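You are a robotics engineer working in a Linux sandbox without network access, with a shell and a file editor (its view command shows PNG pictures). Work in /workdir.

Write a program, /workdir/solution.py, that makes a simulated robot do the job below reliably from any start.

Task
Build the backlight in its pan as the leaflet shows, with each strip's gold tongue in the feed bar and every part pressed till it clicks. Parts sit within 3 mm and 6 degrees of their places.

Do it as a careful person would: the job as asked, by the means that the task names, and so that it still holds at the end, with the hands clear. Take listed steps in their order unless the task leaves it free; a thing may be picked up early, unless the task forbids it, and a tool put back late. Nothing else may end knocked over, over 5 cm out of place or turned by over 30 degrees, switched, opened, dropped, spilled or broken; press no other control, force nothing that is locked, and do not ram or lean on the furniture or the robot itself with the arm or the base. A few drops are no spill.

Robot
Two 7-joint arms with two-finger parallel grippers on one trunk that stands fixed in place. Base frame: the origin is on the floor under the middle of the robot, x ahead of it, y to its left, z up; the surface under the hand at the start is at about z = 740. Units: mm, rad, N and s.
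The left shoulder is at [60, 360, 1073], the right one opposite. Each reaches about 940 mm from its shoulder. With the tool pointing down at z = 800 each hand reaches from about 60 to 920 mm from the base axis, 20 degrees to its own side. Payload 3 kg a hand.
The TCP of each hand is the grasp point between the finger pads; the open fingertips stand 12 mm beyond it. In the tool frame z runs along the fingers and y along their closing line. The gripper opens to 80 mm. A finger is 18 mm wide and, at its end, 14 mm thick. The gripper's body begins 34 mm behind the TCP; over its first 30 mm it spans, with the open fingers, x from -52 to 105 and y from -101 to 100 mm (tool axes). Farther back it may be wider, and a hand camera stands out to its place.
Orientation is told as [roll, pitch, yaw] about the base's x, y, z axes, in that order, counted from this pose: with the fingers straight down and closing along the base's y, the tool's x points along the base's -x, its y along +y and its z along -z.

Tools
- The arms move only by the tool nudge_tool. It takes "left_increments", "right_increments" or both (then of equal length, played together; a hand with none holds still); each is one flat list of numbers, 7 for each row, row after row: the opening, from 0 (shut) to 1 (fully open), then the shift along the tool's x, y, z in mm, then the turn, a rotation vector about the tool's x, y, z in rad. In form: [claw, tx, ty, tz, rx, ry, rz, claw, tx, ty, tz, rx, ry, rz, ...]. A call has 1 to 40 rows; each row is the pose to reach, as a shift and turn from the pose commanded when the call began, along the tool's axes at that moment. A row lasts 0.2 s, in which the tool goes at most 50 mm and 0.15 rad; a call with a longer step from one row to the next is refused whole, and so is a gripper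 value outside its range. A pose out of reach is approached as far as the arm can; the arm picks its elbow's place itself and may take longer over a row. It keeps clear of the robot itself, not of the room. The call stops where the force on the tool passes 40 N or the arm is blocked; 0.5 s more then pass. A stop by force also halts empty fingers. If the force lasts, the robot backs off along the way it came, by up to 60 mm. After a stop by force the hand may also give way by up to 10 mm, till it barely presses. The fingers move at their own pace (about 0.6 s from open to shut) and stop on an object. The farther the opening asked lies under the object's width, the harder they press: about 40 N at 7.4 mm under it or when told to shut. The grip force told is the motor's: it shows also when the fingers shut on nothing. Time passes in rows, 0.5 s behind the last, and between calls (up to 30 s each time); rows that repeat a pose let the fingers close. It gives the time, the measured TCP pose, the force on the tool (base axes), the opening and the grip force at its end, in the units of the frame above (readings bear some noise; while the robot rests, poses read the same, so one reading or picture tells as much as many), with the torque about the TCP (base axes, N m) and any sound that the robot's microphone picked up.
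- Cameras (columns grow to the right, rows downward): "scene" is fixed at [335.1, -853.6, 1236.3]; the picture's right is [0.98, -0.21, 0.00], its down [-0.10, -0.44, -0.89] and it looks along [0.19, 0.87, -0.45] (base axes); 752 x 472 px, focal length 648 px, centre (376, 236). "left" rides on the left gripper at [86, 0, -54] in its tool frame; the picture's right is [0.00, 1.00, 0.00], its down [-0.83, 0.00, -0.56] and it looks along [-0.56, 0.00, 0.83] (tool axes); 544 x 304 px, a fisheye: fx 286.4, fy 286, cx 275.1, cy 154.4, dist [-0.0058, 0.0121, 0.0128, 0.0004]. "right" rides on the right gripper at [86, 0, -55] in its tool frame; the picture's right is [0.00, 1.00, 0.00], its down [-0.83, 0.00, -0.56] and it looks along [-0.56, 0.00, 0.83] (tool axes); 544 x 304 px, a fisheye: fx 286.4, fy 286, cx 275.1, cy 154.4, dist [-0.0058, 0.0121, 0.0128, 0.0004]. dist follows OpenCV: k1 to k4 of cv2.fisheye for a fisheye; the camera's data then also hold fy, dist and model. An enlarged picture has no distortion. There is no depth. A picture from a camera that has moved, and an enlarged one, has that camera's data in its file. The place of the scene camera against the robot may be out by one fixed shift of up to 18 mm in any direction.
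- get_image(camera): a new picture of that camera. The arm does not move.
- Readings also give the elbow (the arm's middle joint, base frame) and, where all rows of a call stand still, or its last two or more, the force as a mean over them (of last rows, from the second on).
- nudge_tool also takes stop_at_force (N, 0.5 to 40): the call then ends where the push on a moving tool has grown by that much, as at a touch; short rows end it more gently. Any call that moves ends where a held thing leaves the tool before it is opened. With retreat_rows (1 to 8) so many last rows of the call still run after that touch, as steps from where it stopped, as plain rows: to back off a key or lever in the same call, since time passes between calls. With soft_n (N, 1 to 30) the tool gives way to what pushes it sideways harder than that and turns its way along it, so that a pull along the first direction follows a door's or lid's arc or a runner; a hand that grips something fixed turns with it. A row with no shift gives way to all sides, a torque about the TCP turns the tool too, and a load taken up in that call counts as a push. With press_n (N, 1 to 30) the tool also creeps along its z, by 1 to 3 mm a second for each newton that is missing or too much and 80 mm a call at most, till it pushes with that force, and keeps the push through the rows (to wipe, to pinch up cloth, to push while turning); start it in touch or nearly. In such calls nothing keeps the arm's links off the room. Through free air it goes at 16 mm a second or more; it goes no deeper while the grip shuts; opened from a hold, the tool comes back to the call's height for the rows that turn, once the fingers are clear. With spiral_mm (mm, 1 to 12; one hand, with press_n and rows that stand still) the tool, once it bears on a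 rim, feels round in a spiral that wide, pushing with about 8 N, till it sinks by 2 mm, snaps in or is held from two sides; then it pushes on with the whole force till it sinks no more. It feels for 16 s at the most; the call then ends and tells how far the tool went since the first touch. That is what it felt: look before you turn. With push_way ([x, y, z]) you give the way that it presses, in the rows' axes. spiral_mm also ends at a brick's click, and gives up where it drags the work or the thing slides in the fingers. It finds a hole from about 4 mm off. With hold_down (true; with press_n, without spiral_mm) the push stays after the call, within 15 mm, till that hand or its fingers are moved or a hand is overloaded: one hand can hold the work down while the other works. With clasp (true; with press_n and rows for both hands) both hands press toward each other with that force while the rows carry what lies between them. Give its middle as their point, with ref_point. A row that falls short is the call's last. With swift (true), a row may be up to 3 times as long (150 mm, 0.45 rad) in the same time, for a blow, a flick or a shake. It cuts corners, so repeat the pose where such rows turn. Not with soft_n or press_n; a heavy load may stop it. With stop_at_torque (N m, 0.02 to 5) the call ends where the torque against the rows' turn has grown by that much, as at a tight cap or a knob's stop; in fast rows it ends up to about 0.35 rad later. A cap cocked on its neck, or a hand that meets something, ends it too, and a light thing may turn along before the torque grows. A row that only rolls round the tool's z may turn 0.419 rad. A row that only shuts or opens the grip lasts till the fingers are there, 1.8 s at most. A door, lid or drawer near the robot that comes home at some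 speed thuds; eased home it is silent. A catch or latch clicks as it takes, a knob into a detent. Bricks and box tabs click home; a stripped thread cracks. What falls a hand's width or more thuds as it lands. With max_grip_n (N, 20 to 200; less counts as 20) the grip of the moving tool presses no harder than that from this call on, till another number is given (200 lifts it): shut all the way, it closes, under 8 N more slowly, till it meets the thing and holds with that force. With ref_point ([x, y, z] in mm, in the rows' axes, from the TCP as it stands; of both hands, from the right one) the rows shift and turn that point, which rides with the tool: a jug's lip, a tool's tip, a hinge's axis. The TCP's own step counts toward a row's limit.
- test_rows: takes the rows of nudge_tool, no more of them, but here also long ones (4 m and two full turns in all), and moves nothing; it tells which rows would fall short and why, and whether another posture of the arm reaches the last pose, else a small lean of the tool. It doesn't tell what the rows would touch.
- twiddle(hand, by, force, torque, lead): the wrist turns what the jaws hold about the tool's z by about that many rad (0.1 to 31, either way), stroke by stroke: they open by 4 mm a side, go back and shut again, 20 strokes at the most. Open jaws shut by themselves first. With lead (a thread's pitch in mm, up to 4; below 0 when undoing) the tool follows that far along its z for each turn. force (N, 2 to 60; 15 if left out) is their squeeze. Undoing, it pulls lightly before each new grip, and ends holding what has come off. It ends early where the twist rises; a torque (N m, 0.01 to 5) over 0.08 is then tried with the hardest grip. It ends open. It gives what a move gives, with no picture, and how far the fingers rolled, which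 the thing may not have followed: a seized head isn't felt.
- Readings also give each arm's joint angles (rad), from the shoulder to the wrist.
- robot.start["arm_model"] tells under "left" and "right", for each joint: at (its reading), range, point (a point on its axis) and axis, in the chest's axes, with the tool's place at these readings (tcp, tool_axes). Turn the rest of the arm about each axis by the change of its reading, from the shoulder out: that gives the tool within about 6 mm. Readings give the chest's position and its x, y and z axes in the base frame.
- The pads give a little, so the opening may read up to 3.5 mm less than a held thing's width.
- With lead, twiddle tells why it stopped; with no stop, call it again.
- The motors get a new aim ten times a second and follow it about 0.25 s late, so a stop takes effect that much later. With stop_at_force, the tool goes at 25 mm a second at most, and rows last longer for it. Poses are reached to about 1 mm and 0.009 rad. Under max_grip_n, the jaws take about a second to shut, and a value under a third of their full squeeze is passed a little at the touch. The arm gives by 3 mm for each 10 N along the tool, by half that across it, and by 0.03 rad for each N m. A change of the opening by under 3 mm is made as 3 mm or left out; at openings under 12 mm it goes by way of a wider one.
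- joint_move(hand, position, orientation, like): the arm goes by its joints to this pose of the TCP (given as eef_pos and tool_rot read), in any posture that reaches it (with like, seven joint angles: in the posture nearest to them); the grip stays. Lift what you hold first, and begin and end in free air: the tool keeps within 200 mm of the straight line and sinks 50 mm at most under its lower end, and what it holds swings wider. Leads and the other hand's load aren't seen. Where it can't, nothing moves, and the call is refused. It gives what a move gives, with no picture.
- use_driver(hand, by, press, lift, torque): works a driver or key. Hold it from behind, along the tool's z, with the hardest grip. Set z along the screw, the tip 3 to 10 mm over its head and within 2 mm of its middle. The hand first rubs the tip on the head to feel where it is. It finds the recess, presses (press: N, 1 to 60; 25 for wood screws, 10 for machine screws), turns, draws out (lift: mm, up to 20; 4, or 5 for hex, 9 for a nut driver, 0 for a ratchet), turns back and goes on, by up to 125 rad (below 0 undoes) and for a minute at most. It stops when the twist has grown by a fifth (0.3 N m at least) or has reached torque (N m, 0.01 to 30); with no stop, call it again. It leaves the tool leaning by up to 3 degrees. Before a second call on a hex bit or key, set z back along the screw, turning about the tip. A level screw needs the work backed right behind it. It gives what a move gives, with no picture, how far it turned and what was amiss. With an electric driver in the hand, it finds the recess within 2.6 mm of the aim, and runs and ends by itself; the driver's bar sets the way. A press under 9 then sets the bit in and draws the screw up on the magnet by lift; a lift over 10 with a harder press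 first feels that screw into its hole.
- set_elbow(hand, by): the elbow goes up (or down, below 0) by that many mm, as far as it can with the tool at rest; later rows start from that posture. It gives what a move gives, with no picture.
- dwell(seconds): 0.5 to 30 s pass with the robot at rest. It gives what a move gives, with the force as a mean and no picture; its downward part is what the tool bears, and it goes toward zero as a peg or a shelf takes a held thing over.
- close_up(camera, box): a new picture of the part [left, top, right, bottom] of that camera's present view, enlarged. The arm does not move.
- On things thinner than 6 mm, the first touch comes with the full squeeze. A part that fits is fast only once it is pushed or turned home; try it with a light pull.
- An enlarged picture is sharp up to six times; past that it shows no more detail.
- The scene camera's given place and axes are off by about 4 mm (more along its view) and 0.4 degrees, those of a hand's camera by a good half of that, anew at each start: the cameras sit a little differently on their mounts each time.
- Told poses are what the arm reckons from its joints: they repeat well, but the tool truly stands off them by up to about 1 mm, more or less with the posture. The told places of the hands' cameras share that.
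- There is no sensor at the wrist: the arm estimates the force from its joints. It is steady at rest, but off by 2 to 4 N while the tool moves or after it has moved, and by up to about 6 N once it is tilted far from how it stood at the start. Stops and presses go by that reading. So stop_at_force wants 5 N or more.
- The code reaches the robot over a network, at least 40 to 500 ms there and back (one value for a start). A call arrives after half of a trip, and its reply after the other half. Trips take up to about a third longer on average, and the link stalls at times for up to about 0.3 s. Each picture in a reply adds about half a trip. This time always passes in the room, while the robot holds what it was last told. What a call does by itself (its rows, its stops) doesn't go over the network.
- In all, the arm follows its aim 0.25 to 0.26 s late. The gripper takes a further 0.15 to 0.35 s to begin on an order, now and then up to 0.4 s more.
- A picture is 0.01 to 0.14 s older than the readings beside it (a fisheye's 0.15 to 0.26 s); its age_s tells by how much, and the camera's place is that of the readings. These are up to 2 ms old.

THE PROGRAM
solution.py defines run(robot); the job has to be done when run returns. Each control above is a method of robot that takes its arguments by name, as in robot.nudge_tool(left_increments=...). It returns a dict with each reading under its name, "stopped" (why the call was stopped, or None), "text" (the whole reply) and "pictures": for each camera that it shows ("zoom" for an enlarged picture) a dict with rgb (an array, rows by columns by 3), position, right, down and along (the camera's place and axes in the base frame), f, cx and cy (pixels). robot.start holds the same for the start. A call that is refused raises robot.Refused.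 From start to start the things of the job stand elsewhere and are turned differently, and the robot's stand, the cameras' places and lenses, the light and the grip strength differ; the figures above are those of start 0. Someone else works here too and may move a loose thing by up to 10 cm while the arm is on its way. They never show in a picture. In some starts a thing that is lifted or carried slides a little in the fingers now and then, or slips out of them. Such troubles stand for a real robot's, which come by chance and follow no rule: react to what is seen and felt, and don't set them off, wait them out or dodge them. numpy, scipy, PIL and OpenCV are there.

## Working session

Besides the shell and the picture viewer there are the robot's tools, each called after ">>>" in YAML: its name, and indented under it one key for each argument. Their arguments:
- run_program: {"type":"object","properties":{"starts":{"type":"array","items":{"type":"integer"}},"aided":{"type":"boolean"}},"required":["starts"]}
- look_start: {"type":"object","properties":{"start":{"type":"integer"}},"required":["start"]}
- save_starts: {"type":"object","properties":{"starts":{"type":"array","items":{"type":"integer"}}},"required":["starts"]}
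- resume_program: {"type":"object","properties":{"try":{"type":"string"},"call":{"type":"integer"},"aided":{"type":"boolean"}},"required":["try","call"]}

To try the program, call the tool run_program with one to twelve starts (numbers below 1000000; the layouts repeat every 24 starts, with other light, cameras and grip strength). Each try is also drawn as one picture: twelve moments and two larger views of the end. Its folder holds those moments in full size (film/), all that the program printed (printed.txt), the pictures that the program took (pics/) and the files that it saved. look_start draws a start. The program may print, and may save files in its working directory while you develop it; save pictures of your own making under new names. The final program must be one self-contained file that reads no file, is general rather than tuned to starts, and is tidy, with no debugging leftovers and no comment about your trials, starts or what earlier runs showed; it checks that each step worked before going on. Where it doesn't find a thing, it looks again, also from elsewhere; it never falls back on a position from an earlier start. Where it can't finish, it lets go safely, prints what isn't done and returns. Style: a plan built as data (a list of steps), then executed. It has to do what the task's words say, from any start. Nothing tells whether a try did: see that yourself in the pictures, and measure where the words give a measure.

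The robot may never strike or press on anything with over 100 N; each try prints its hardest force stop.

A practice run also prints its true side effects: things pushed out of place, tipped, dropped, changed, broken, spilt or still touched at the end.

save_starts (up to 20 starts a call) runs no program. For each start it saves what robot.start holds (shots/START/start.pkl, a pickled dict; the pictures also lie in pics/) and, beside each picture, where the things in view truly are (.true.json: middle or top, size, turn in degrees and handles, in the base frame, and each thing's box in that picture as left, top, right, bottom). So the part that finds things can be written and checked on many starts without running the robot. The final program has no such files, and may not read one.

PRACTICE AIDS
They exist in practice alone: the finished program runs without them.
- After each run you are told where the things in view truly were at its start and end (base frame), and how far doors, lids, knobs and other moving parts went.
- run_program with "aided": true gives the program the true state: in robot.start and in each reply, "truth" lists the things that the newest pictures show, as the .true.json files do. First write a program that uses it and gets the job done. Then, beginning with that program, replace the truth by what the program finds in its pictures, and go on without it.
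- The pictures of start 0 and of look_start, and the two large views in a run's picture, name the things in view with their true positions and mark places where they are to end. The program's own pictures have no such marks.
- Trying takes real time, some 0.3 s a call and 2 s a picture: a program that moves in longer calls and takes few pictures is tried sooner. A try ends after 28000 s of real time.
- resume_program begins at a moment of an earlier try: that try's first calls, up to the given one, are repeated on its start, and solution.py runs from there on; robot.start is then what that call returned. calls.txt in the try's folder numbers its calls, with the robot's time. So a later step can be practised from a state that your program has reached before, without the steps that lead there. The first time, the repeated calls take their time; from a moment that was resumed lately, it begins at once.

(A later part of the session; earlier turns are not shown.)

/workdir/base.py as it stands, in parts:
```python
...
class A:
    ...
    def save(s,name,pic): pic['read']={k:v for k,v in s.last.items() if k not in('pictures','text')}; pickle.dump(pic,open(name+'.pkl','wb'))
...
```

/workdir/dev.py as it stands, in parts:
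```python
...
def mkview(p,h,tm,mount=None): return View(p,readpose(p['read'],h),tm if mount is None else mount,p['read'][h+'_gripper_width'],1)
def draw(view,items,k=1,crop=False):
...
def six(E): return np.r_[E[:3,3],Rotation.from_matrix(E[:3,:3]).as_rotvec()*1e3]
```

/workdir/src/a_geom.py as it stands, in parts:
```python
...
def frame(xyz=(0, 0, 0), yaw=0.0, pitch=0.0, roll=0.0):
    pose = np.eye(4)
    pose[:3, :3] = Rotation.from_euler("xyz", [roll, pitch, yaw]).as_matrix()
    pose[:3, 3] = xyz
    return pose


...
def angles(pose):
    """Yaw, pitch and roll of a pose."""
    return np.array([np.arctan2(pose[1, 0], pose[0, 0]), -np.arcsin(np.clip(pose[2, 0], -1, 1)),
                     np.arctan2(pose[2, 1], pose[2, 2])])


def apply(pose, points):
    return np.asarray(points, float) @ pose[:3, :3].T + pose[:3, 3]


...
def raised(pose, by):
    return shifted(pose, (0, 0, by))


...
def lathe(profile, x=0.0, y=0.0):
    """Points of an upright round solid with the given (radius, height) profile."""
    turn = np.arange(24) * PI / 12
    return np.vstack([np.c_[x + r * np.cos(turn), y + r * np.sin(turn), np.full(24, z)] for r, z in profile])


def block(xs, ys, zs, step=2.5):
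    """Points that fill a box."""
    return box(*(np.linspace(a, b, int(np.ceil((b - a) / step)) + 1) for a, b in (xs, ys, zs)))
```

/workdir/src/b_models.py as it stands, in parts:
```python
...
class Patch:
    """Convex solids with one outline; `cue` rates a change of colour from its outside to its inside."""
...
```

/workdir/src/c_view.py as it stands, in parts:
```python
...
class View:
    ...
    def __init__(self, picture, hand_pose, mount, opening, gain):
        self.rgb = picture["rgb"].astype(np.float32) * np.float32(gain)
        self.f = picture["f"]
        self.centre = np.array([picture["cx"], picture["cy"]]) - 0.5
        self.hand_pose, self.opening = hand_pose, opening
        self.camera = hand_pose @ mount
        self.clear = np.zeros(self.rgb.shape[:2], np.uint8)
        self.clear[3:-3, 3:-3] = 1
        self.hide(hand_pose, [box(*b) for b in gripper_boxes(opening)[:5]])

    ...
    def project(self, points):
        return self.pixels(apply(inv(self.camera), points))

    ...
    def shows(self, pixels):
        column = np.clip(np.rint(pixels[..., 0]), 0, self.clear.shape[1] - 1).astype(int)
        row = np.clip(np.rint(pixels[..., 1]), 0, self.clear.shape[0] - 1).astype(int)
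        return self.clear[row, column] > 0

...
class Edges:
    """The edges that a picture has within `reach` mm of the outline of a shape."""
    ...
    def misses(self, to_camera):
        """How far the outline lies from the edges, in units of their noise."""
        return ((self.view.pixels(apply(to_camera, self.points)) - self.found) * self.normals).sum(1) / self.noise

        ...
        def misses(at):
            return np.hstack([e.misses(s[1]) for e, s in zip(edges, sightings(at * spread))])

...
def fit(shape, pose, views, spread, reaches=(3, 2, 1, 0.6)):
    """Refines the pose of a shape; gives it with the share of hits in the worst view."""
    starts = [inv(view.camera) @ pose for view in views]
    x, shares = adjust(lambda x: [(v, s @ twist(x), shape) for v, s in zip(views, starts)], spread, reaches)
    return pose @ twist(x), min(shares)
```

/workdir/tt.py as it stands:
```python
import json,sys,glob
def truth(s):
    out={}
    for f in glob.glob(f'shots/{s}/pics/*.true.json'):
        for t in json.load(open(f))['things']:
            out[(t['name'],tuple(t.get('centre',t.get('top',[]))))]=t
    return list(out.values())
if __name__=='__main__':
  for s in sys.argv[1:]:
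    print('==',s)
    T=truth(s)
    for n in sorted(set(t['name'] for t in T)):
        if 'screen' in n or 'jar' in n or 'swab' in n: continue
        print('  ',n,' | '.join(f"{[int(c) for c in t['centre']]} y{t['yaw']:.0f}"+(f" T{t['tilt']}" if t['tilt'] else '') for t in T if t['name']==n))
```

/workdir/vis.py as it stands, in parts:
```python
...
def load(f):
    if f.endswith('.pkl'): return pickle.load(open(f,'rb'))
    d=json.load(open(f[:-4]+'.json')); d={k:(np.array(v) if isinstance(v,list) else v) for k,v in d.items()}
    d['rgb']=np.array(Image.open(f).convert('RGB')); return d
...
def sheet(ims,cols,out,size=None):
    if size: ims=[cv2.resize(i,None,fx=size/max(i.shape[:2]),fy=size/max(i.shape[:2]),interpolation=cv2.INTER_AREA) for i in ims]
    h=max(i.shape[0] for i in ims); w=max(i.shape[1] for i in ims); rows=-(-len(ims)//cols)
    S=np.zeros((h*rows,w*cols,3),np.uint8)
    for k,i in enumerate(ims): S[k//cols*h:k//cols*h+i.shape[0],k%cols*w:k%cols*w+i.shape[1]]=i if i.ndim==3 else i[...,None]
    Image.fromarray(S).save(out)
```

View /workdir/pics/a.png

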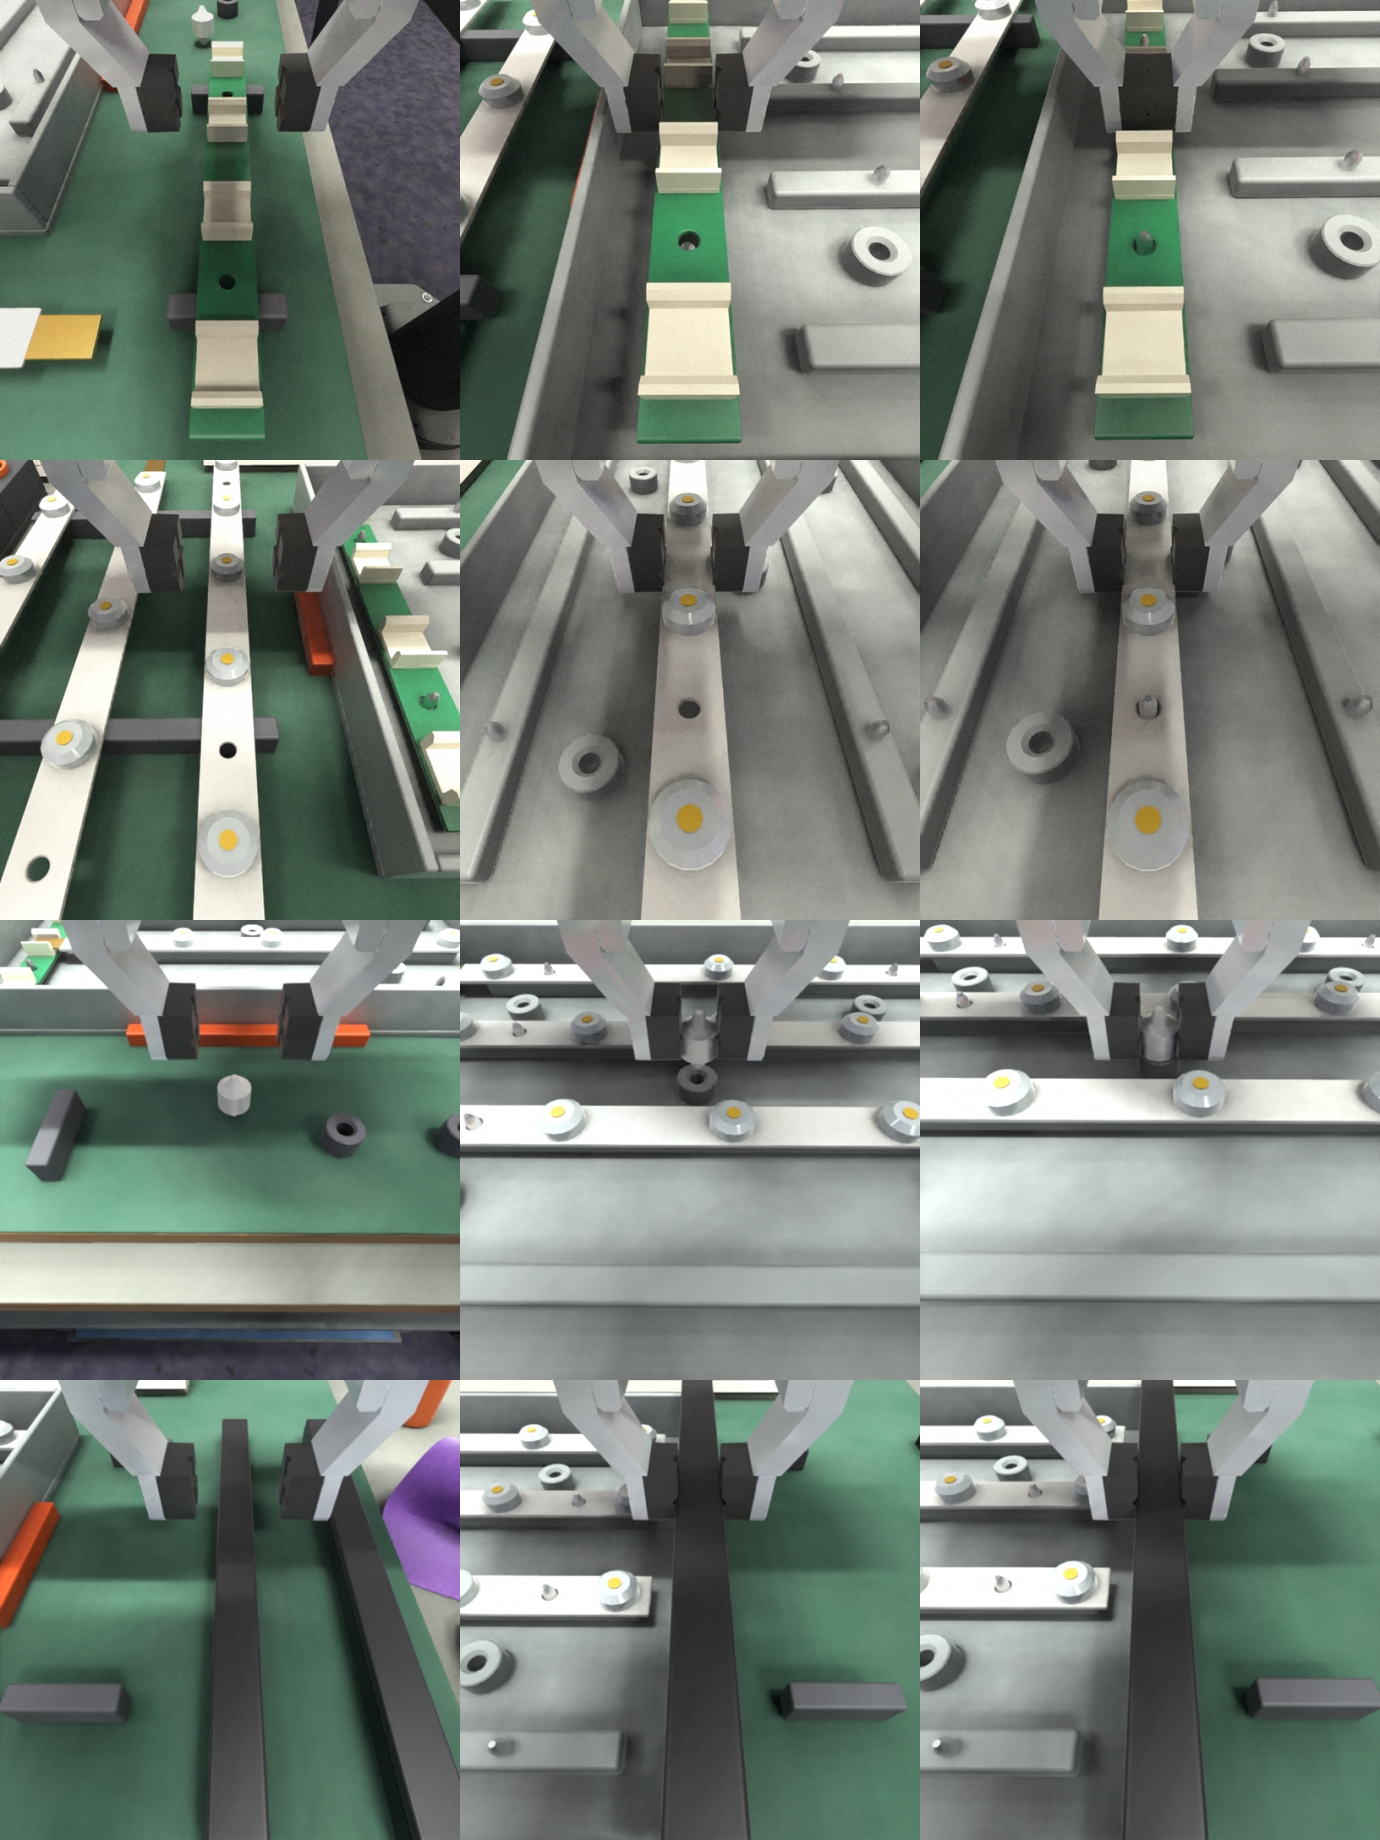

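```bash
cd /workdir && cat > t3.py <<'E'
from dev import *
ims=[load(f'runs/007_start{s}/{a}.pkl')['rgb'][::-1,::-1] for s in(0,13,20) for a in('sur_left0','sur_left1','sur_right1','sur_right0')]
sheet(ims,4,'pics/a.png',470)
E
python3 t3.py; python3 tt.py 0 13
```

```text
== 0
   black end rail [637, -332, 758] y-90 | [637, -378, 758] y-90
   green feed bar [469, 40, 769] y0
   short light strip [639, 104, 768] y0 | [639, 150, 768] y-180 | [639, 196, 768] y0 | [639, -284, 768] y-180
   white support pin [450, -289, 760] y-145 T134 | [503, 43, 763] y81 | [443, -80, 763] y1 | [512, -132, 763] y133 | [472, -364, 763] y-75
== 13
   black end rail [687, -332, 758] y-90 | [687, -378, 758] y-90
   green feed bar [519, 40, 769] y0
   short light strip [689, 104, 768] y0 | [689, 150, 768] y180 | [689, 196, 768] y0 | [689, -284, 768] y180
   white support pin [543, -339, 763] y23 | [543, -149, 763] y107 | [554, -375, 763] y-3 | [514, -92, 763] y95 | [469, -316, 746] y-147 T90
```

View /workdir/pics/a.png

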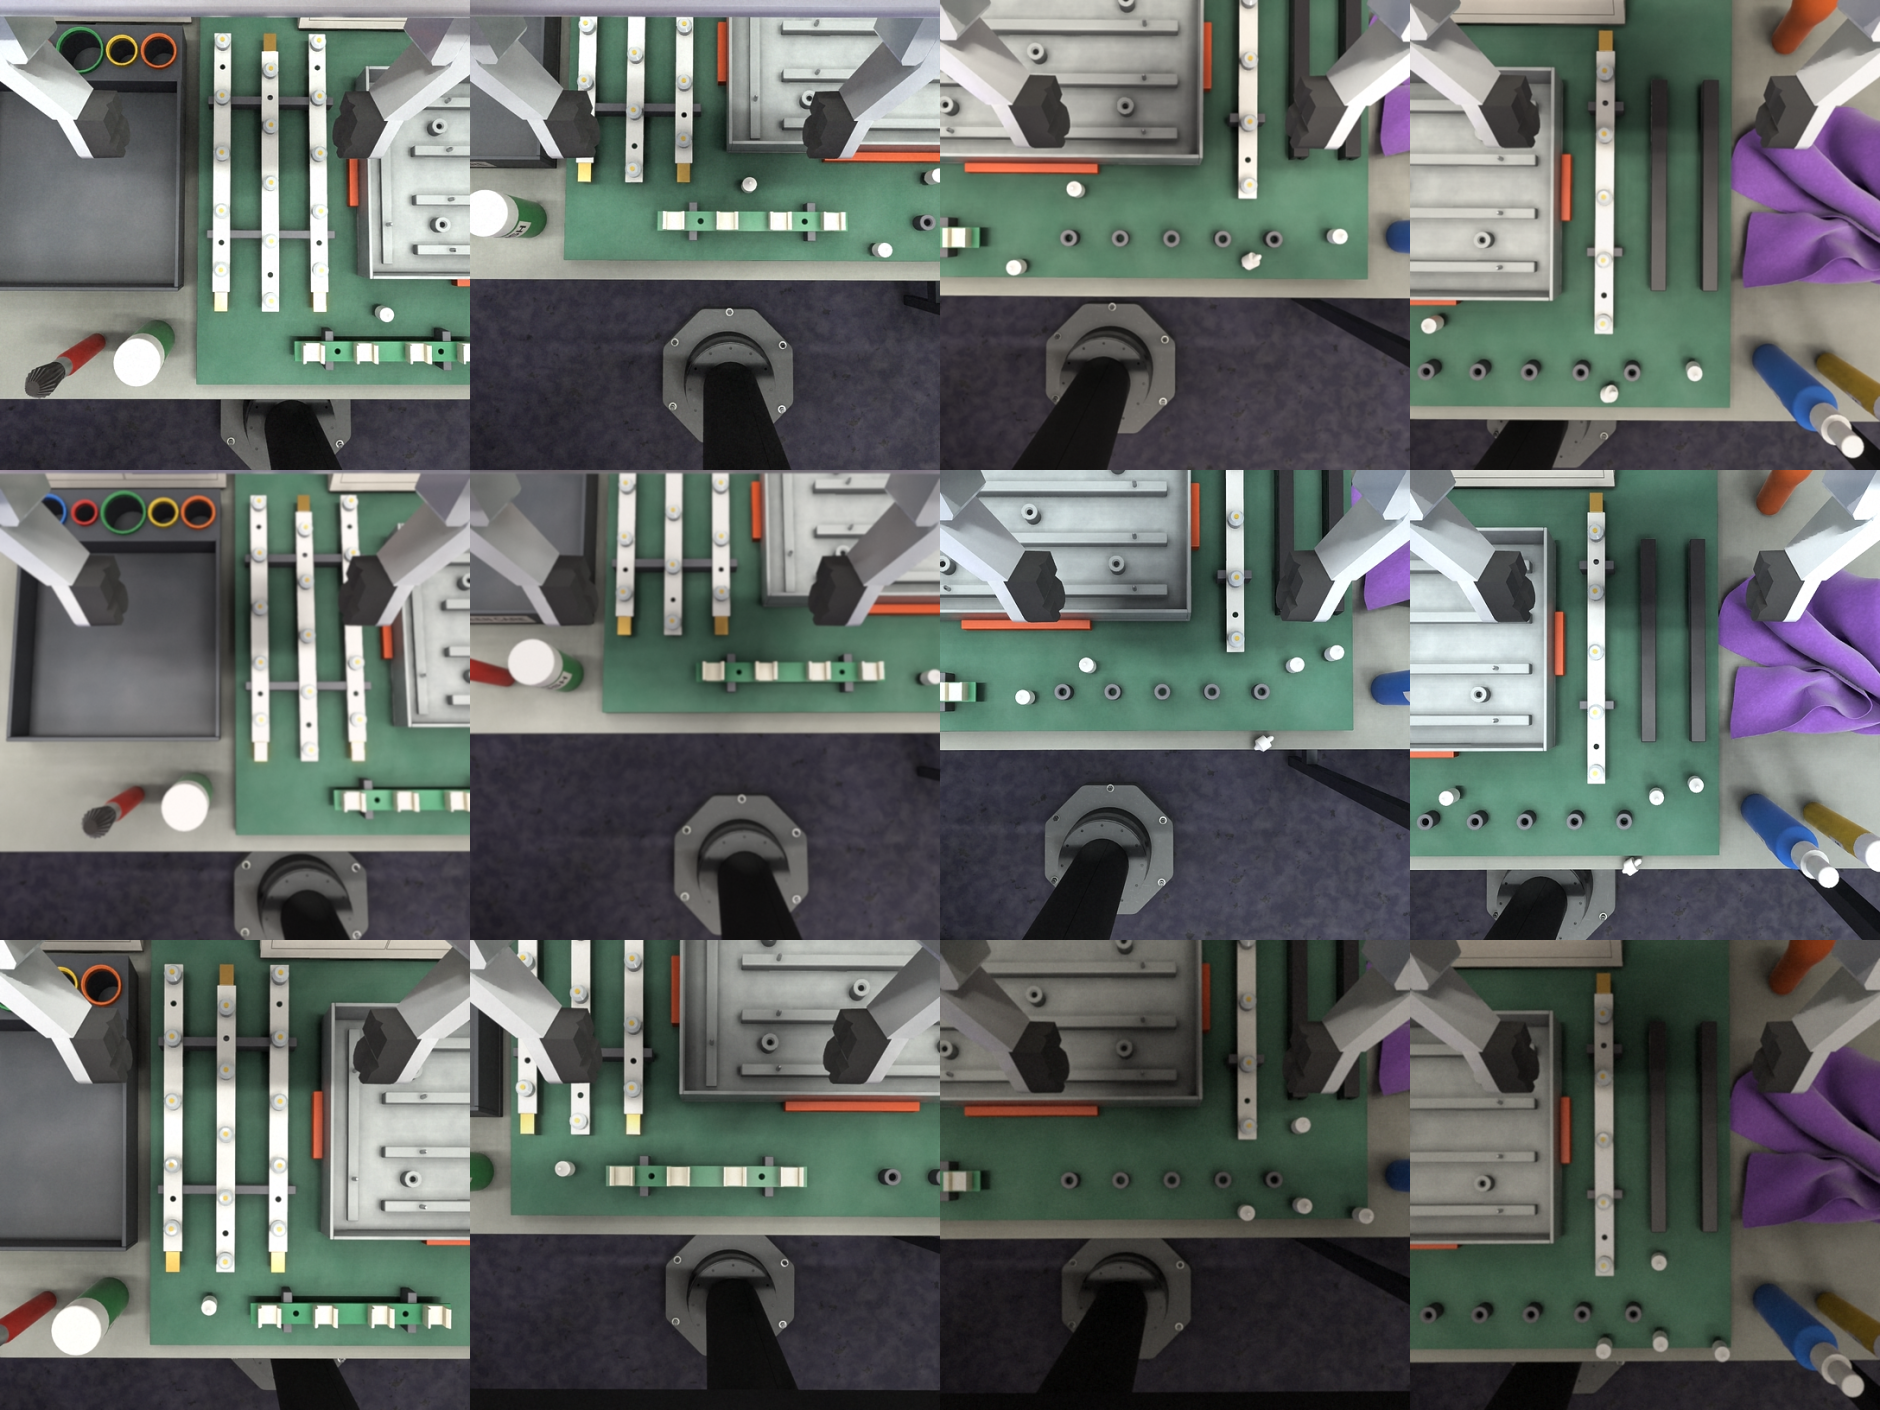

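```bash
cd /workdir && python3 - <<'E'
from tt import truth
import numpy as np
for s in range(24):
    T=truth(s)
    b=[t for t in T if 'feed' in t['name']]
    if not b: print(s,'no bar'); continue
    P=np.array(b[0]['centre'][:2])+[166,-130]
    print(s,P.astype(int),'R',[(*(np.array(t['centre'][:2])-P).astype(int).tolist(),int(t['yaw'])) for t in T if 'rail' in t['name'] and (abs(t['centre'][0]-P[0]-2)>2)],'p',[(*(np.array(t['centre'][:2])-P).astype(int).tolist(),)+((t['tilt'],) if t['tilt'] else ()) for t in T if 'pin' in t['name']])
E
python3 -c "
import pickle;d=pickle.load(open('/workdir/shots/0/start.pkl','rb'));print(d.keys());print(d['arm_model']['right'])"
```

```text
0 [635 -90] R [] p [(-185, -199, 134), (-132, 133), (-192, 10), (-123, -42), (-163, -274)]
1 [ 585 -140] R [] p [(-145, 7), (-138, -231), (-131, -92), (-200, 89), (-132, -51)]
2 [485 -90] R [(80, -279, 94)] p [(-197, 81), (-126, -154), (-110, -270), (-135, -54), (-219, -134, 90)]
3 [485  10] R [] p [(-127, 132), (-151, -2), (-140, -43), (-193, -63), (-121, -105)]
4 [635  10] R [] p [(-123, 153), (-124, -68), (-116, -268), (-120, -106), (-163, -143)]
5 [635 -90] R [(49, -243, 81)] p [(-95, -243), (-67, -247), (-127, -5), (-144, -36), (-198, -109)]
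6 [585 -40] R [(-85, -283, -89)] p [(-119, -57), (-198, 172), (-199, -246), (-179, -203), (-194, 42)]
7 [635  10] R [] p [(-186, -76), (-160, 16), (-138, -83), (-121, 40), (-130, -113)]
8 [485 -40] R [] p [(-144, -14), (-159, -156), (-122, -89), (-200, -138), (-123, -118)]
9 [685  60] R [(11, -288, -94)] p [(-131, -97), (-139, -143), (-197, -35), (-149, -248), (-120, -281)]
10 [535 -90] R [] p [(-131, -3), (-138, -102), (-192, -140), (-195, -4), (-145, -29, 90)]
11 [685 -90] R [] p [(-188, -63), (-135, 55), (-194, -213), (-127, -18), (-169, -284)]
12 [535  10] R [] p [(-129, -114), (-153, -178), (-193, -20), (-129, 20), (-158, -8)]
13 [685 -90] R [] p [(-142, -249), (-142, -59), (-131, -285), (-171, -2), (-216, -226, 90)]
14 [635  10] R [(81, -250, -88), (-13, -290, 93)] p [(-135, 64), (-183, -121), (-167, -293), (-196, -33), (-183, -92)]
15 [585 -90] R [] p [(-201, -124), (-174, -115), (-129, -294), (-151, 7), (-124, -144)]
16 [585 -40] R [] p [(-198, -274), (-123, -252), (-132, -296), (-143, -9), (-173, 7)]
17 [585 -90] R [] p [(-197, 149), (-166, 10), (-124, 36), (-201, 3), (-158, -257)]
18 [485  10] R [] p [(-166, -3), (-143, -113), (-166, -259), (-114, -263), (-181, -85)]
19 [685  10] R [] p [(-178, 0), (-122, 106), (-125, 50), (-149, -243), (-126, -22)]
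20 [585 -40] R [] p [(-160, 254), (-118, -242), (-195, -193), (-189, -243), (-198, -297)]
21 [485  10] R [] p [(-198, 106), (-133, -269), (-201, 66), (-157, -103), (-198, -57)]
22 [635 -40] R [] p [(-136, -132), (-179, -119), (-183, -274), (-190, 10), (-128, -2)]
23 [ 585 -140] R [] p [(-201, -175), (-198, -270), (-134, 51), (-155, -277), (-173, -153)]
dict_keys(['stopped', 'text', 't', 'left_eef_pos', 'left_tool_rot', 'left_ft_force', 'left_ft_torque', 'left_gripper_width', 'left_finger_force', 'left_joint angles', 'left_elbow', 'right_eef_pos', 'right_tool_rot', 'right_ft_force', 'right_ft_torque', 'right_gripper_width', 'right_finger_force', 'right_joint angles', 'right_elbow', 'chest position', 'chest axes', 'pictures', 'arm_model'])
{'at': [0.00576, -0.22358, 0.0836, 2.45219, 0.02409, 0.91351, 0.07208], 'range': [[-2.86234, 2.86234], [-1.72788, 1.72788], [-2.86234, 2.86234], [0.10472, 3.03687], [-2.86234, 2.86234], [-0.57596, 3.12414], [-3.64774, 2.07694]], 'point': [[60.0, -360.0, 0.0], [60.0, -360.0, 0.0], [-10.1, -360.4, 308.1], [70.1, -353.0, 326.4], [423.2, -325.3, 156.6], [423.2, -325.3, 156.6], [510.8, -318.9, 49.5]], 'axis': [[0.0, 0.0, 1.0], [-0.0057, 1.0, 0.0], [-0.2217, -0.0013, 0.9751], [-0.0871, 0.996, -0.0185], [0.7888, 0.0576, -0.6119], [-0.0724, 0.9974, 0.0006], [-0.0013, 0.0005, -1.0]], 'slides': [False, False, False, False, False, False, False], 'tcp': [510.7, -318.8, -50.5], 'tool_axes': [[-1.0, -0.0004, 0.0013], [-0.0004, 1.0, 0.0005], [-0.0013, 0.0005, -1.0]]}
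```

```bash
cd /workdir && cat >> src/b_models.py <<'E'
def walls(outer_x, outer_y, zs):
    return np.vstack([block((-outer_x, outer_x), (s * outer_y,) * 2, zs, 5) for s in (1, -1)]
                     + [block((s * outer_x,) * 2, (-outer_y, outer_y), zs, 5) for s in (1, -1)])


# The fixture in the pan's frame: guides hold the pan on a green mat, on which the leaflet stands.
MAT_X, MAT_Y, MAT_THICKNESS = (-203, 151), (-310, 310), 12
TABLE_EDGE = -223
PAN_BULK = np.vstack([walls(98, 153, (6, 26)), block((-90, 90), (-145, 145), (18, 18), 10)])
LEAFLET_BULK = apply(frame((MAT_X[1], 0, 0), pitch=-0.944), block((0, 330), (-210, 210), (0, 0), 15))


def within(u, v, us, vs):
    return (u >= us[0]) & (u <= us[1]) & (v >= vs[0]) & (v <= vs[1])


def paleness(rgb):
    return np.log(rgb[..., 0] + 15)


def blackness(rgb):
    green = (rgb[..., 1] - rgb[..., 0]) / (rgb[..., 1] + rgb[..., 0] + 10)
    return np.clip(1 - green / 0.16, 0, 1) * np.clip((150 - rgb.max(-1)) / 40, 0, 1)


def gaudiness(rgb):
    """How far a colour is from grey and from the green of the mat."""
    return (np.maximum(rgb[..., 0], rgb[..., 2]) - rgb[..., 1] + np.ptp(rgb, axis=-1)) / (rgb.max(-1) + 30)


@dataclass(eq=False)
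class Kind:
    """A kind of part. Its frame has the origin under its middle, x along it and z up."""
    name: str
    solids: list
    shape: list
    width: float
    grip_height: float
    grip_places: tuple = (0,)
    rest_heights: tuple = (0,)
    feature: callable = paleness
    pattern: callable = None


CLIPS, BAR_HOLES = (-72, -24, 24, 72), (-48, 48)
BAR_PLATE = box((-88, 88), (-9, 9), (0, 1.6))
BAR_CLIPS = [box((x + a, x + b), (-8.5, 8.5), (1.6, top)) for x in CLIPS
             for a, b, top in ((-10.5, 10.5, 3.6), (-10.5, -8.5, 9.6), (8.5, 10.5, 9.6))]
BAR = Kind(
    "feed bar", [BAR_PLATE, *BAR_CLIPS],
    [Patch(BAR_CLIPS, brighter, 2), Patch([lathe([(2.5, 1.6)], x) for x in BAR_HOLES], unlike, 0.5)],
    width=18, grip_height=10.2, rest_heights=(12, 0),
    pattern=lambda u, v: within(u, v, (-96, 96), (-17, 17)) * np.where((abs(u % 48 - 24) < 10) & (abs(v) < 9), 1, -1))

LEDS, STRIP_HOLES = (96, 40.5, -15, -70.5, -126), (70, -100)
STRIP_PLATE = box((-134, 116), (-8, 8), (0, 1.6))
STRIP = Kind(
    "light strip", [STRIP_PLATE, box((116, 134), (-6, 6), (0, 1.6)),
                    *(lathe([(7.5, 1.6), (7.5, 5), (4.5, 8)], x) for x in LEDS)],
    [Patch([STRIP_PLATE], brighter, 6), Patch([lathe([(2.5, 1.6)], x) for x in STRIP_HOLES], darker, 0.5),
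     Patch([lathe([(2.2, 8)], x) for x in LEDS], yellower, 0.7)],
    width=16, grip_height=9.2, grip_places=(18, -28), rest_heights=(12, 0),
    pattern=lambda u, v: 2 * within(u, v, (-134, 116), (-8, 8)) - 1 * within(u, v, (-170, 152), (-17, 17)))

RAIL_BODY = box((-94.5, 94.5), (-6.85, 6.85), (0, 12))
RAIL = Kind(
    "end rail", [RAIL_BODY], [Patch([RAIL_BODY], blacker, 1.5)],
    width=13.7, grip_height=15, grip_places=(-20, 20, -40, 40), feature=blackness,
    pattern=lambda u, v: 2 * within(u, v, (-95, 95), (-8, 8)) - 1 * within(u, v, (-110, 110), (-17, 17)))

PIN_SOLIDS = [lathe([(1.3, 0), (2.5, 2), (2.5, 7)]), lathe([(6.5, 7), (6.5, 16.5), (3, 18.5)]),
              lathe([(3, 18.5), (1.3, 22)])]
PIN_MIDDLE = np.array([0, 0, 11.7])
PIN = Kind("support pin", PIN_SOLIDS, [Patch(PIN_SOLIDS, brighter, 0.6)], width=13, grip_height=21.2)


@dataclass(eq=False)
class Part:
    kind: Kind
    pose: np.ndarray


E
cat > src/d_find.py <<'E'
# ---------------------------------------------------------------- finding things

def level(pose, xs, ys, z, step):
    """A grid of points at one height of a frame."""
    x, y = np.meshgrid(np.arange(*xs, step), np.arange(*ys, step), indexing="ij")
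    return apply(pose, np.dstack([x, y, np.full(x.shape, z)]))


def chart(views, grid, feature):
    """A feature of colour over a grid; near and steep views count most."""
    total, weights = 0, 0
    for view in views:
        colours, seen = view.chart(grid)
        rays = view.camera[:3, 3] - grid
        weight = seen * (100 * rays[..., 2] / (rays ** 2).sum(-1)) ** 2 * rays[..., 2] ** 4 / (rays ** 2).sum(-1) ** 2
        total, weights = total + weight * feature(colours), weights + weight
    values = total / np.maximum(weights, 1e-12)
    return np.where(weights > 0, values, np.median(values[weights > 0]) if weights.any() else 0).astype(np.float32)


def summits(scores, apart, least, count):
    """The cells of the highest local maxima of a map."""
    cells = np.argwhere((scores == ndimage.maximum_filter(scores, apart)) & (scores > least))
    return sorted(map(tuple, cells), key=lambda cell: -scores[cell])[:count]


def spot(values, grid, pattern, turns, least, count):
    """Poses at which a pattern, positive inside and negative round about, best matches a chart."""
    along = grid[1, 0] - grid[0, 0]
    step = norm(along)
    half = int(180 / step)
    x, y = np.mgrid[-half:half + 1, -half:half + 1] * step
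    scores = []
    for turn in turns:
        marks = pattern(x * np.cos(turn) + y * np.sin(turn), y * np.cos(turn) - x * np.sin(turn))
        kernel = (marks > 0) / (marks > 0).sum() - (marks < 0) / (marks < 0).sum()
        scores.append(cv2.filter2D(values, -1, kernel.astype(np.float32), borderType=cv2.BORDER_REPLICATE))
    best = np.argmax(scores, 0)
    return [frame(grid[cell], np.arctan2(along[1], along[0]) + turns[best[cell]])
            for cell in summits(np.max(scores, 0), int(30 / step), least, count)]


def best_views(views, points, count=3):
    """The views that show most of the points from nearest."""
    def merit(view):
        return view.shows(view.project(points)).mean() ** 3 / norm(view.camera[:3, 3] - points.mean(0))

    ranked = sorted(views, key=merit, reverse=True)
    return [view for view in ranked[:count] if merit(view) >= 0.3 * merit(ranked[0])]


def find_long_parts(kind, pan, views):
    found = []
    top = kind.shape[0].solids[0][:, 2].max()
    for height in kind.rest_heights:
        grid = level(pan, (MAT_X[0] - 30, MAT_X[1] + 90), (MAT_Y[0] - 40, MAT_Y[1] + 40), height + top, 2)
        values = chart(views, grid, kind.feature)
        for guess in spot(values, grid, kind.pattern, np.arange(60) * PI / 60, 0.35, 10):
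            guess = raised(guess, -top)
            middle = frame(kind.solids[0].mean(0))
            chosen = best_views(views, apply(guess, np.linspace(kind.solids[0][0], kind.solids[0][-1], 20)))
            fits = [fit(kind.shape, start, chosen, (6, 3, 1, 0.01, 0.01, 0.03), (8, 5, 3, 1.5, 0.8))
                    for start in (guess, guess @ middle @ frame(yaw=PI) @ inv(middle))]
            found.append(max(fits, key=lambda result: result[1]))
    return found


E
cat > t4.py <<'E'
from dev import *
import sys
C=pickle.load(open('cal.pkl','rb'))
def views(s):
    d=f'runs/007_start{s}'; V=[]
    for h in('left','right'):
        M,pan=C[s,h]; vs=[mkview(load(f),h,M) for f in sorted(glob.glob(f'{d}/[cs]??_{h}*.pkl'))]
        c,seen=vs[0].chart(level(pan,(-90,90),(-145,145),5,4)); g=160/np.median(c[seen],0)
        for v in vs: v.rgb*=g
        V+=vs
    return V,pan
if __name__=='__main__':
  for s in map(int,sys.argv[1:]):
    V,pan=views(s)
    for k in (BAR,STRIP,RAIL):
        t=time.time(); F=find_long_parts(k,pan,V); print(s,k.name,round(time.time()-t,1))
        for p,sh in sorted(F,key=lambda r:-r[1])[:7 if k is STRIP else 3]: print('   ',(inv(pan)@p)[:3,3],np.degrees(angles(p)),round(sh,2))
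    g=level(pan,(-260,240),(-450,450),8,1.5)
    sheet([np.clip(a*(chart(V,g,f)-b),0,255).astype(np.uint8)[::-1,::-1] for f,a,b in((paleness,130,3.7),(blackness,255,0),(gaudiness,255,0))],2,'pics/a.png')
E
python3 t4.py 13
```

```text
13 feed bar 4.5
    [-167.    131.4    11.84] [90.   -0.18  0.13] 0.53
    [-29.29 286.73  11.67] [-179.97   -0.13    0.06] 0.32
    [ 15.48 286.85  11.37] [179.98  -0.12   0.31] 0.31
13 light strip 3.3
    [  2.81 286.7   11.82] [-179.97   -0.04   -0.17] 0.61
    [  2.69 240.77  11.96] [-0.02  0.14 -0.11] 0.54
    [   4.16 -193.98   11.85] [-0.11  0.06  0.15] 0.53
    [-77.61 194.88  11.34] [0.02 0.01 0.07] 0.37
    [-77.61 195.02  10.08] [-0.07 -0.18 -0.01] 0.34
    [-16.57 195.03  12.36] [179.98  -0.22   0.52] 0.32
    [ -84.99 -193.95   12.13] [-0.11  0.18  0.25] 0.26
13 end rail 1.5
    [   2.12 -287.82   -0.06] [-0.18  0.04 -0.18] 0.71
    [   2.25 -241.92   -0.84] [-0.05  0.41 -0.1 ] 0.57
    [ 36.6  318.48   5.15] [-0.71 -0.15  0.15] 0.52
```

View /workdir/pics/a.png

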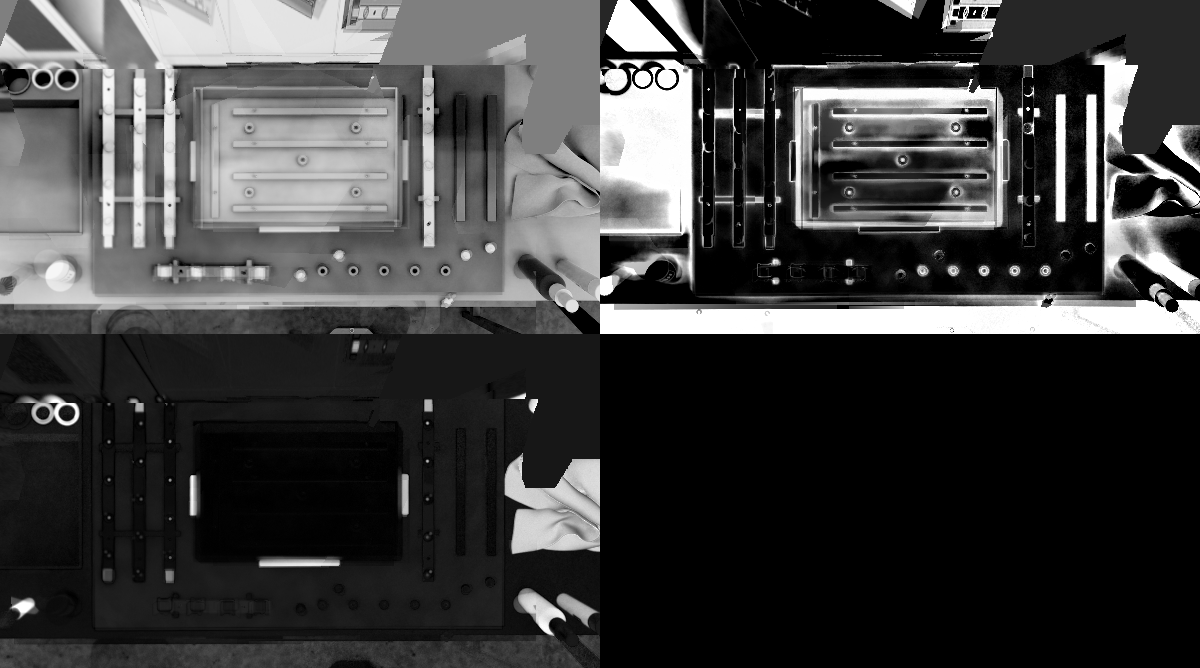

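```bash
cd /workdir && sed -i 's/return np.log(rgb\[..., 0\] + 15)/return np.log(rgb.min(-1) + 15)/; s/(-170, 152), (-17, 17))/(-146, 128), (-14, 14))/; s/(-110, 110), (-17, 17))/(-110, 110), (-15, 15))/' src/b_models.py && sed -i 's/gripper_boxes(opening)\[:5\]/gripper_boxes(opening)[:6]/' src/c_view.py && cat > t5.py <<'E'
from dev import *
C=pickle.load(open('cal.pkl','rb')); d='runs/009_start15/'
ims=[]
for name,h,k,G in (('bar','left',BAR,frame((0,0,-10.2))),('strip0','left',STRIP,frame((18,0,-9.2),PI)),('pin','right',PIN,frame((0,0,-21.7))),('rail','right',RAIL,frame((0,0,-14.5)))):
    for tag in ('pre','up','hov'):
        z='z' if name=='pin' and tag!='pre' else ''
        v=mkview(load(d+f'{name}_{tag}{z}.pkl'),h,C[15,h][0])
        p0=v.hand_pose@raised(G,-25 if tag=='pre' else 0)
        p,sh=fit(k.shape,p0,[v],(3,2,2,.01,.02,.02))
        print(name,tag,six(inv(p0)@p),sh)
        ims.append(draw(v,[(p,k.shape)],2 if not(name=='pin' and tag=='pre') else 6,True))
H=900
A=np.hstack([cv2.resize(i,None,fx=H/i.shape[0],fy=H/i.shape[0]) for i in ims[:6]+ims[9:]])
B=np.hstack([cv2.resize(i,None,fx=400/i.shape[0],fy=400/i.shape[0]) for i in ims[6:9]])
from PIL import Image
Image.fromarray(np.vstack([A,np.pad(B,((0,0),(0,A.shape[1]-B.shape[1]),(0,0)))])).save('pics/a.png')
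E
python3 t5.py
```

```text
bar pre [  0.74   0.56  -1.95   0.57 -33.38   0.61] 0.6633986928104575
bar up [  0.34  -0.27  -1.61   0.75 -25.49  -2.33] 0.5546218487394958
bar hov [  1.17  -0.11  -2.    -0.35 -27.03   0.69] 0.5333333333333333
strip0 pre [-1.39 -0.83 -1.05  0.03  4.04  7.38] 0.8288288288288288
strip0 up [-0.99 -0.24 -0.83  0.12 -3.85  7.39] 0.823076923076923
strip0 hov [-0.99 -0.2  -0.85  0.29 -3.5   5.68] 0.9076923076923077
pin pre [ 0.18  1.22 -0.16 -0.35 -9.21 -0.04] 1.0
pin up [ 0.91  0.05  0.54  0.05 -4.63  0.14] 0.5306122448979592
pin hov [ 1.6  -0.02 -0.05  0.22 -7.63  0.24] 0.851063829787234
rail pre [-1.59  0.74  1.18 -0.26  2.42 -2.57] 0.9881422924901185
rail up [-0.    0.08  0.63 -0.06 -0.5  -1.88] 1.0
rail hov [-0.   -0.02 -0.07  0.01  1.07 -2.13] 0.976
```

View /workdir/pics/a.png

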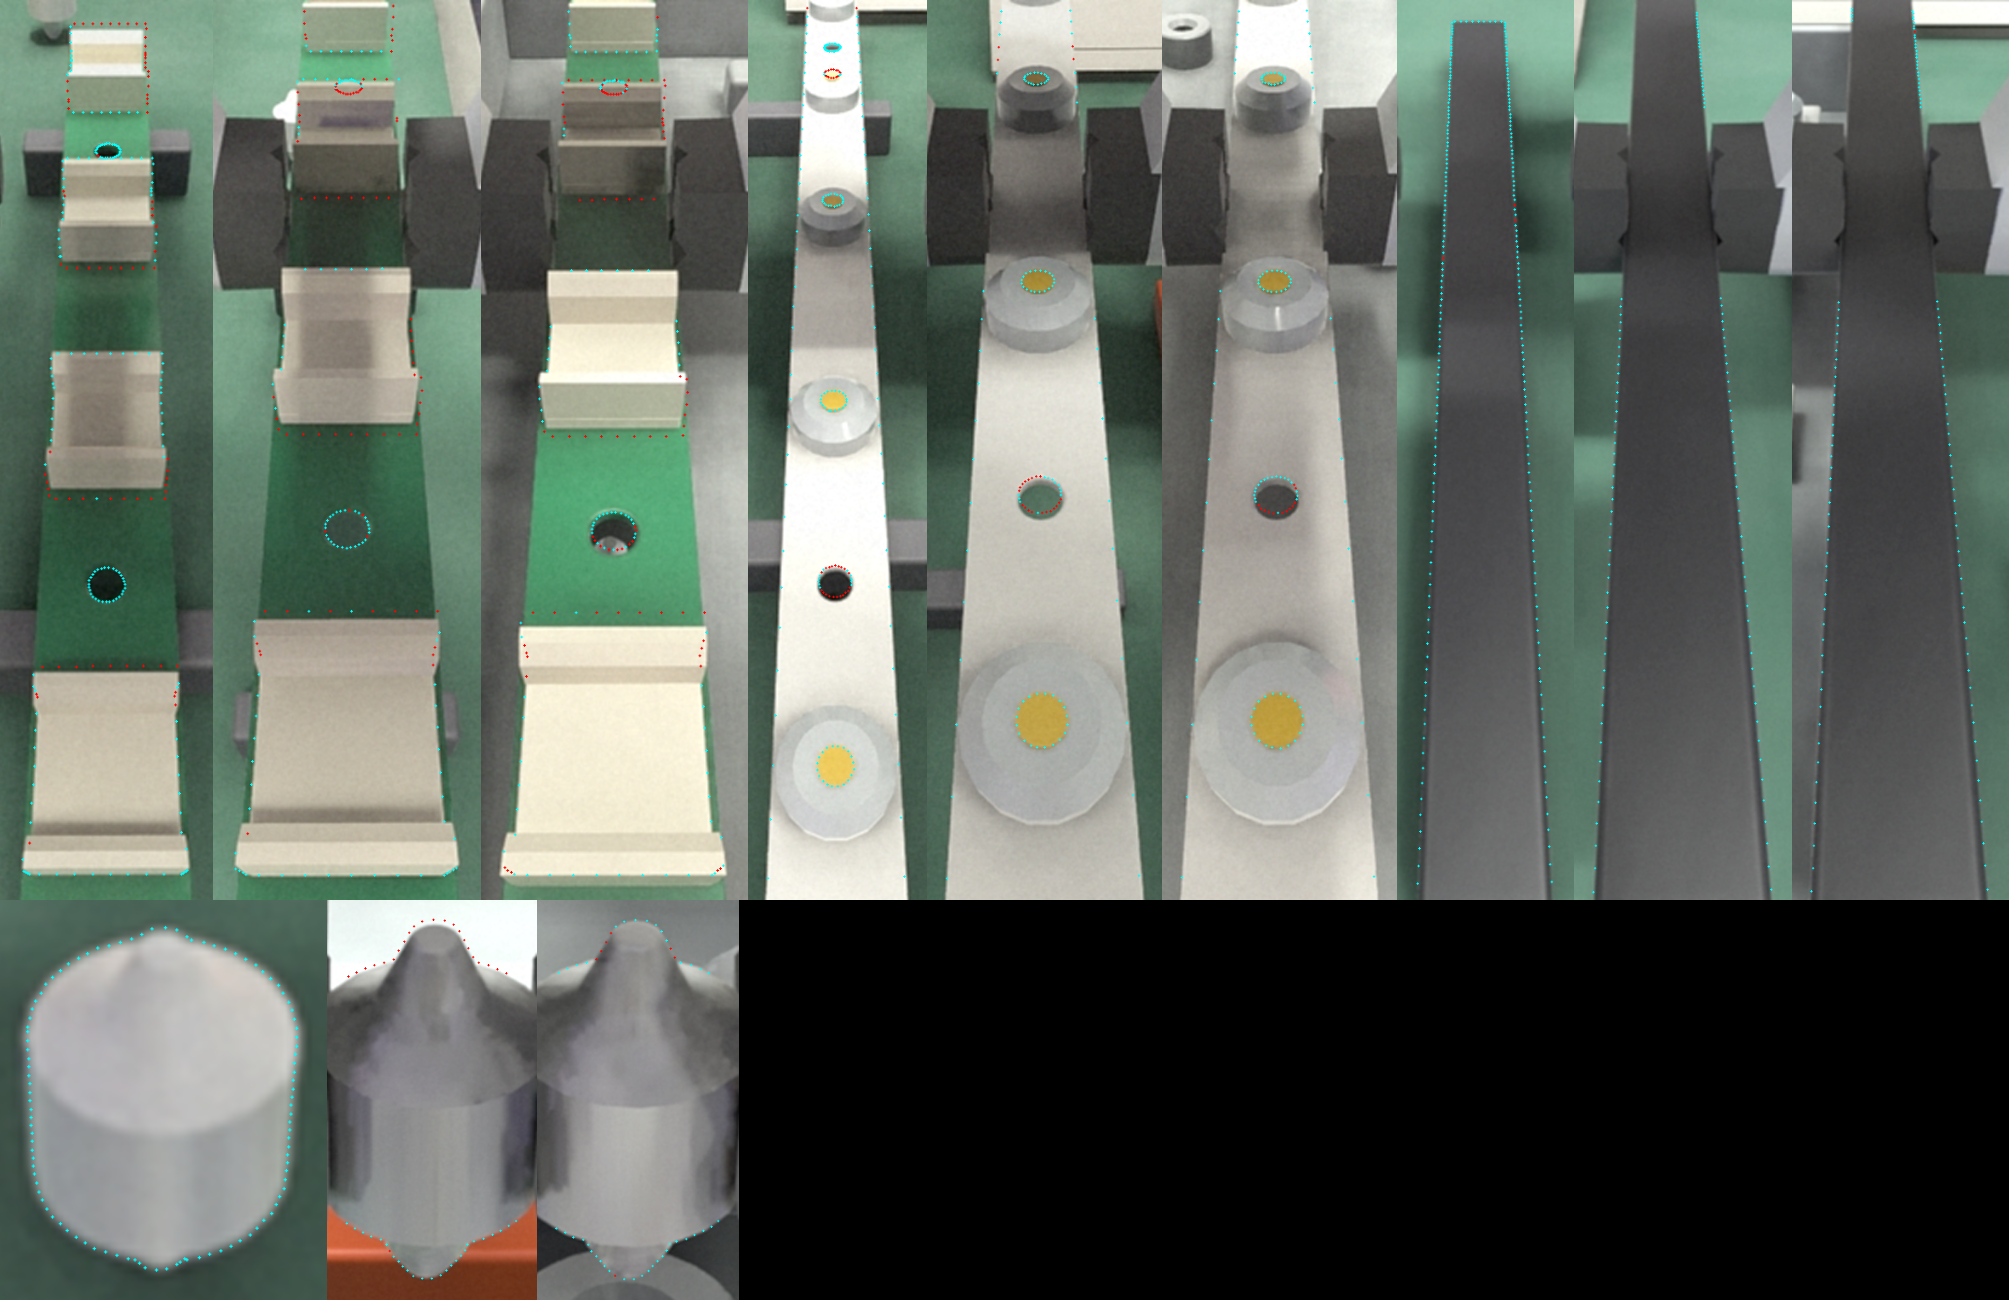

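```bash
cd /workdir && cat > dims.py <<'E'
from dev import *
def score(shape,cases,spread):
    tot=0;out=[]
    for p0,V in cases:
        p,sh=fit(shape,p0,V,spread,(2,1,.6))
        out.append(np.r_[six(inv(p0)@p),sh])
        for v in V:
            T=inv(v.camera)@p; e=Edges(v,T,shape,1.2); tot+=np.mean(e.weight/(1+(e.misses(T)/2)**2))
    return tot,np.array(out)
def tune(make,x,cases,spread,steps=(.6,.3,.3,.15,.15,.07)):
    x=np.array(x,float); best,out=score(make(*x),cases,spread)
    for st in steps:
        for i in range(len(x)):
            for sg in (1,-1):
                while True:
                    y=x.copy(); y[i]+=sg*st; s,o=score(make(*y),cases,spread)
                    if s>best: x,best,out=y,s,o
                    else: break
    print(x,best); print(out); return x
if __name__=='__main__':
    C=pickle.load(open('cal.pkl','rb')); d='runs/009_start15/'
    def cs(name,h,G,tags=('pre','up','hov')):
        o=[]
        for tag in tags:
            v=mkview(load(d+f'{name}_{tag}.pkl'),h,C[15,h][0]); o.append((v.hand_pose@raised(G,-25 if tag=='pre' else 0),[v]))
        return o
    def bar(a,w,top,base,t,r):
        cl=[box((x+p,x+q),(-w,w),(1.6,z)) for x in CLIPS for p,q,z in((-a,a,base),(-a,-a+t,top),(a-t,a,top))]
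        return [Patch(cl,brighter,1.5),Patch([lathe([(r,1.6)],x) for x in BAR_HOLES],unlike,.5)]
    tune(bar,[10,8.3,8.6,3.6,2,2.5],cs('bar','left',frame((0,0,-10.2))),(2,2,1,.005,.002,.01))
    def strip(z,r,rh,w,h1,h2,zh):
        return [Patch([box((-134,116),(-w,w),(0,1.6))],brighter,6),Patch([lathe([(rh,zh)],x) for x in (h1,h2)],darker,.5),Patch([lathe([(r,z)],x) for x in LEDS],yellower,.7)]
    tune(strip,[7.3,2.2,2.5,8,70,-100,1.6],cs('strip0','left',frame((18,0,-9.2),PI))+cs('strip1','right',frame((-18,0,-9.2)))+cs('strip2','left',frame((-26,0,-9.2),PI)),(2,2,1,.005,.003,.01))
E
python3 dims.py
```

```text
[9.55 8.15 9.42 1.8  2.15 2.58] 2.1905585017483133
[[-0.59  0.65  0.44  0.6  -1.1   2.94  0.92]
 [-0.98 -0.02  0.01  0.57 -1.21  1.93  0.8 ]
 [-0.98  0.01  0.03  0.18 -1.36  2.35  0.81]]
[   6.63    2.2     0.03    8.     69.4  -101.2     1.6 ] 8.08460779843575
[[-1.32 -0.85  0.16  0.09 -1.27  7.77  0.99]
 [-1.12 -0.21  0.47  1.14 -0.79  7.87  0.96]
 [-1.12 -0.16  0.44  1.03 -0.76  5.75  0.99]
 [ 2.07  0.8  -0.4  -0.01  1.29 -1.82  1.  ]
 [ 2.41  0.1   0.76 -0.08 -1.74 -5.4   0.94]
 [ 2.41  0.09  0.75 -0.08 -1.91 -4.45  0.99]
 [-0.84 -1.03 -0.22  0.15  0.75  3.92  0.99]
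 [ 0.01 -0.03  0.25  0.32  2.42  0.03  0.98]
 [-0.   -0.03  0.23  0.18  2.28  0.5   0.97]]
```

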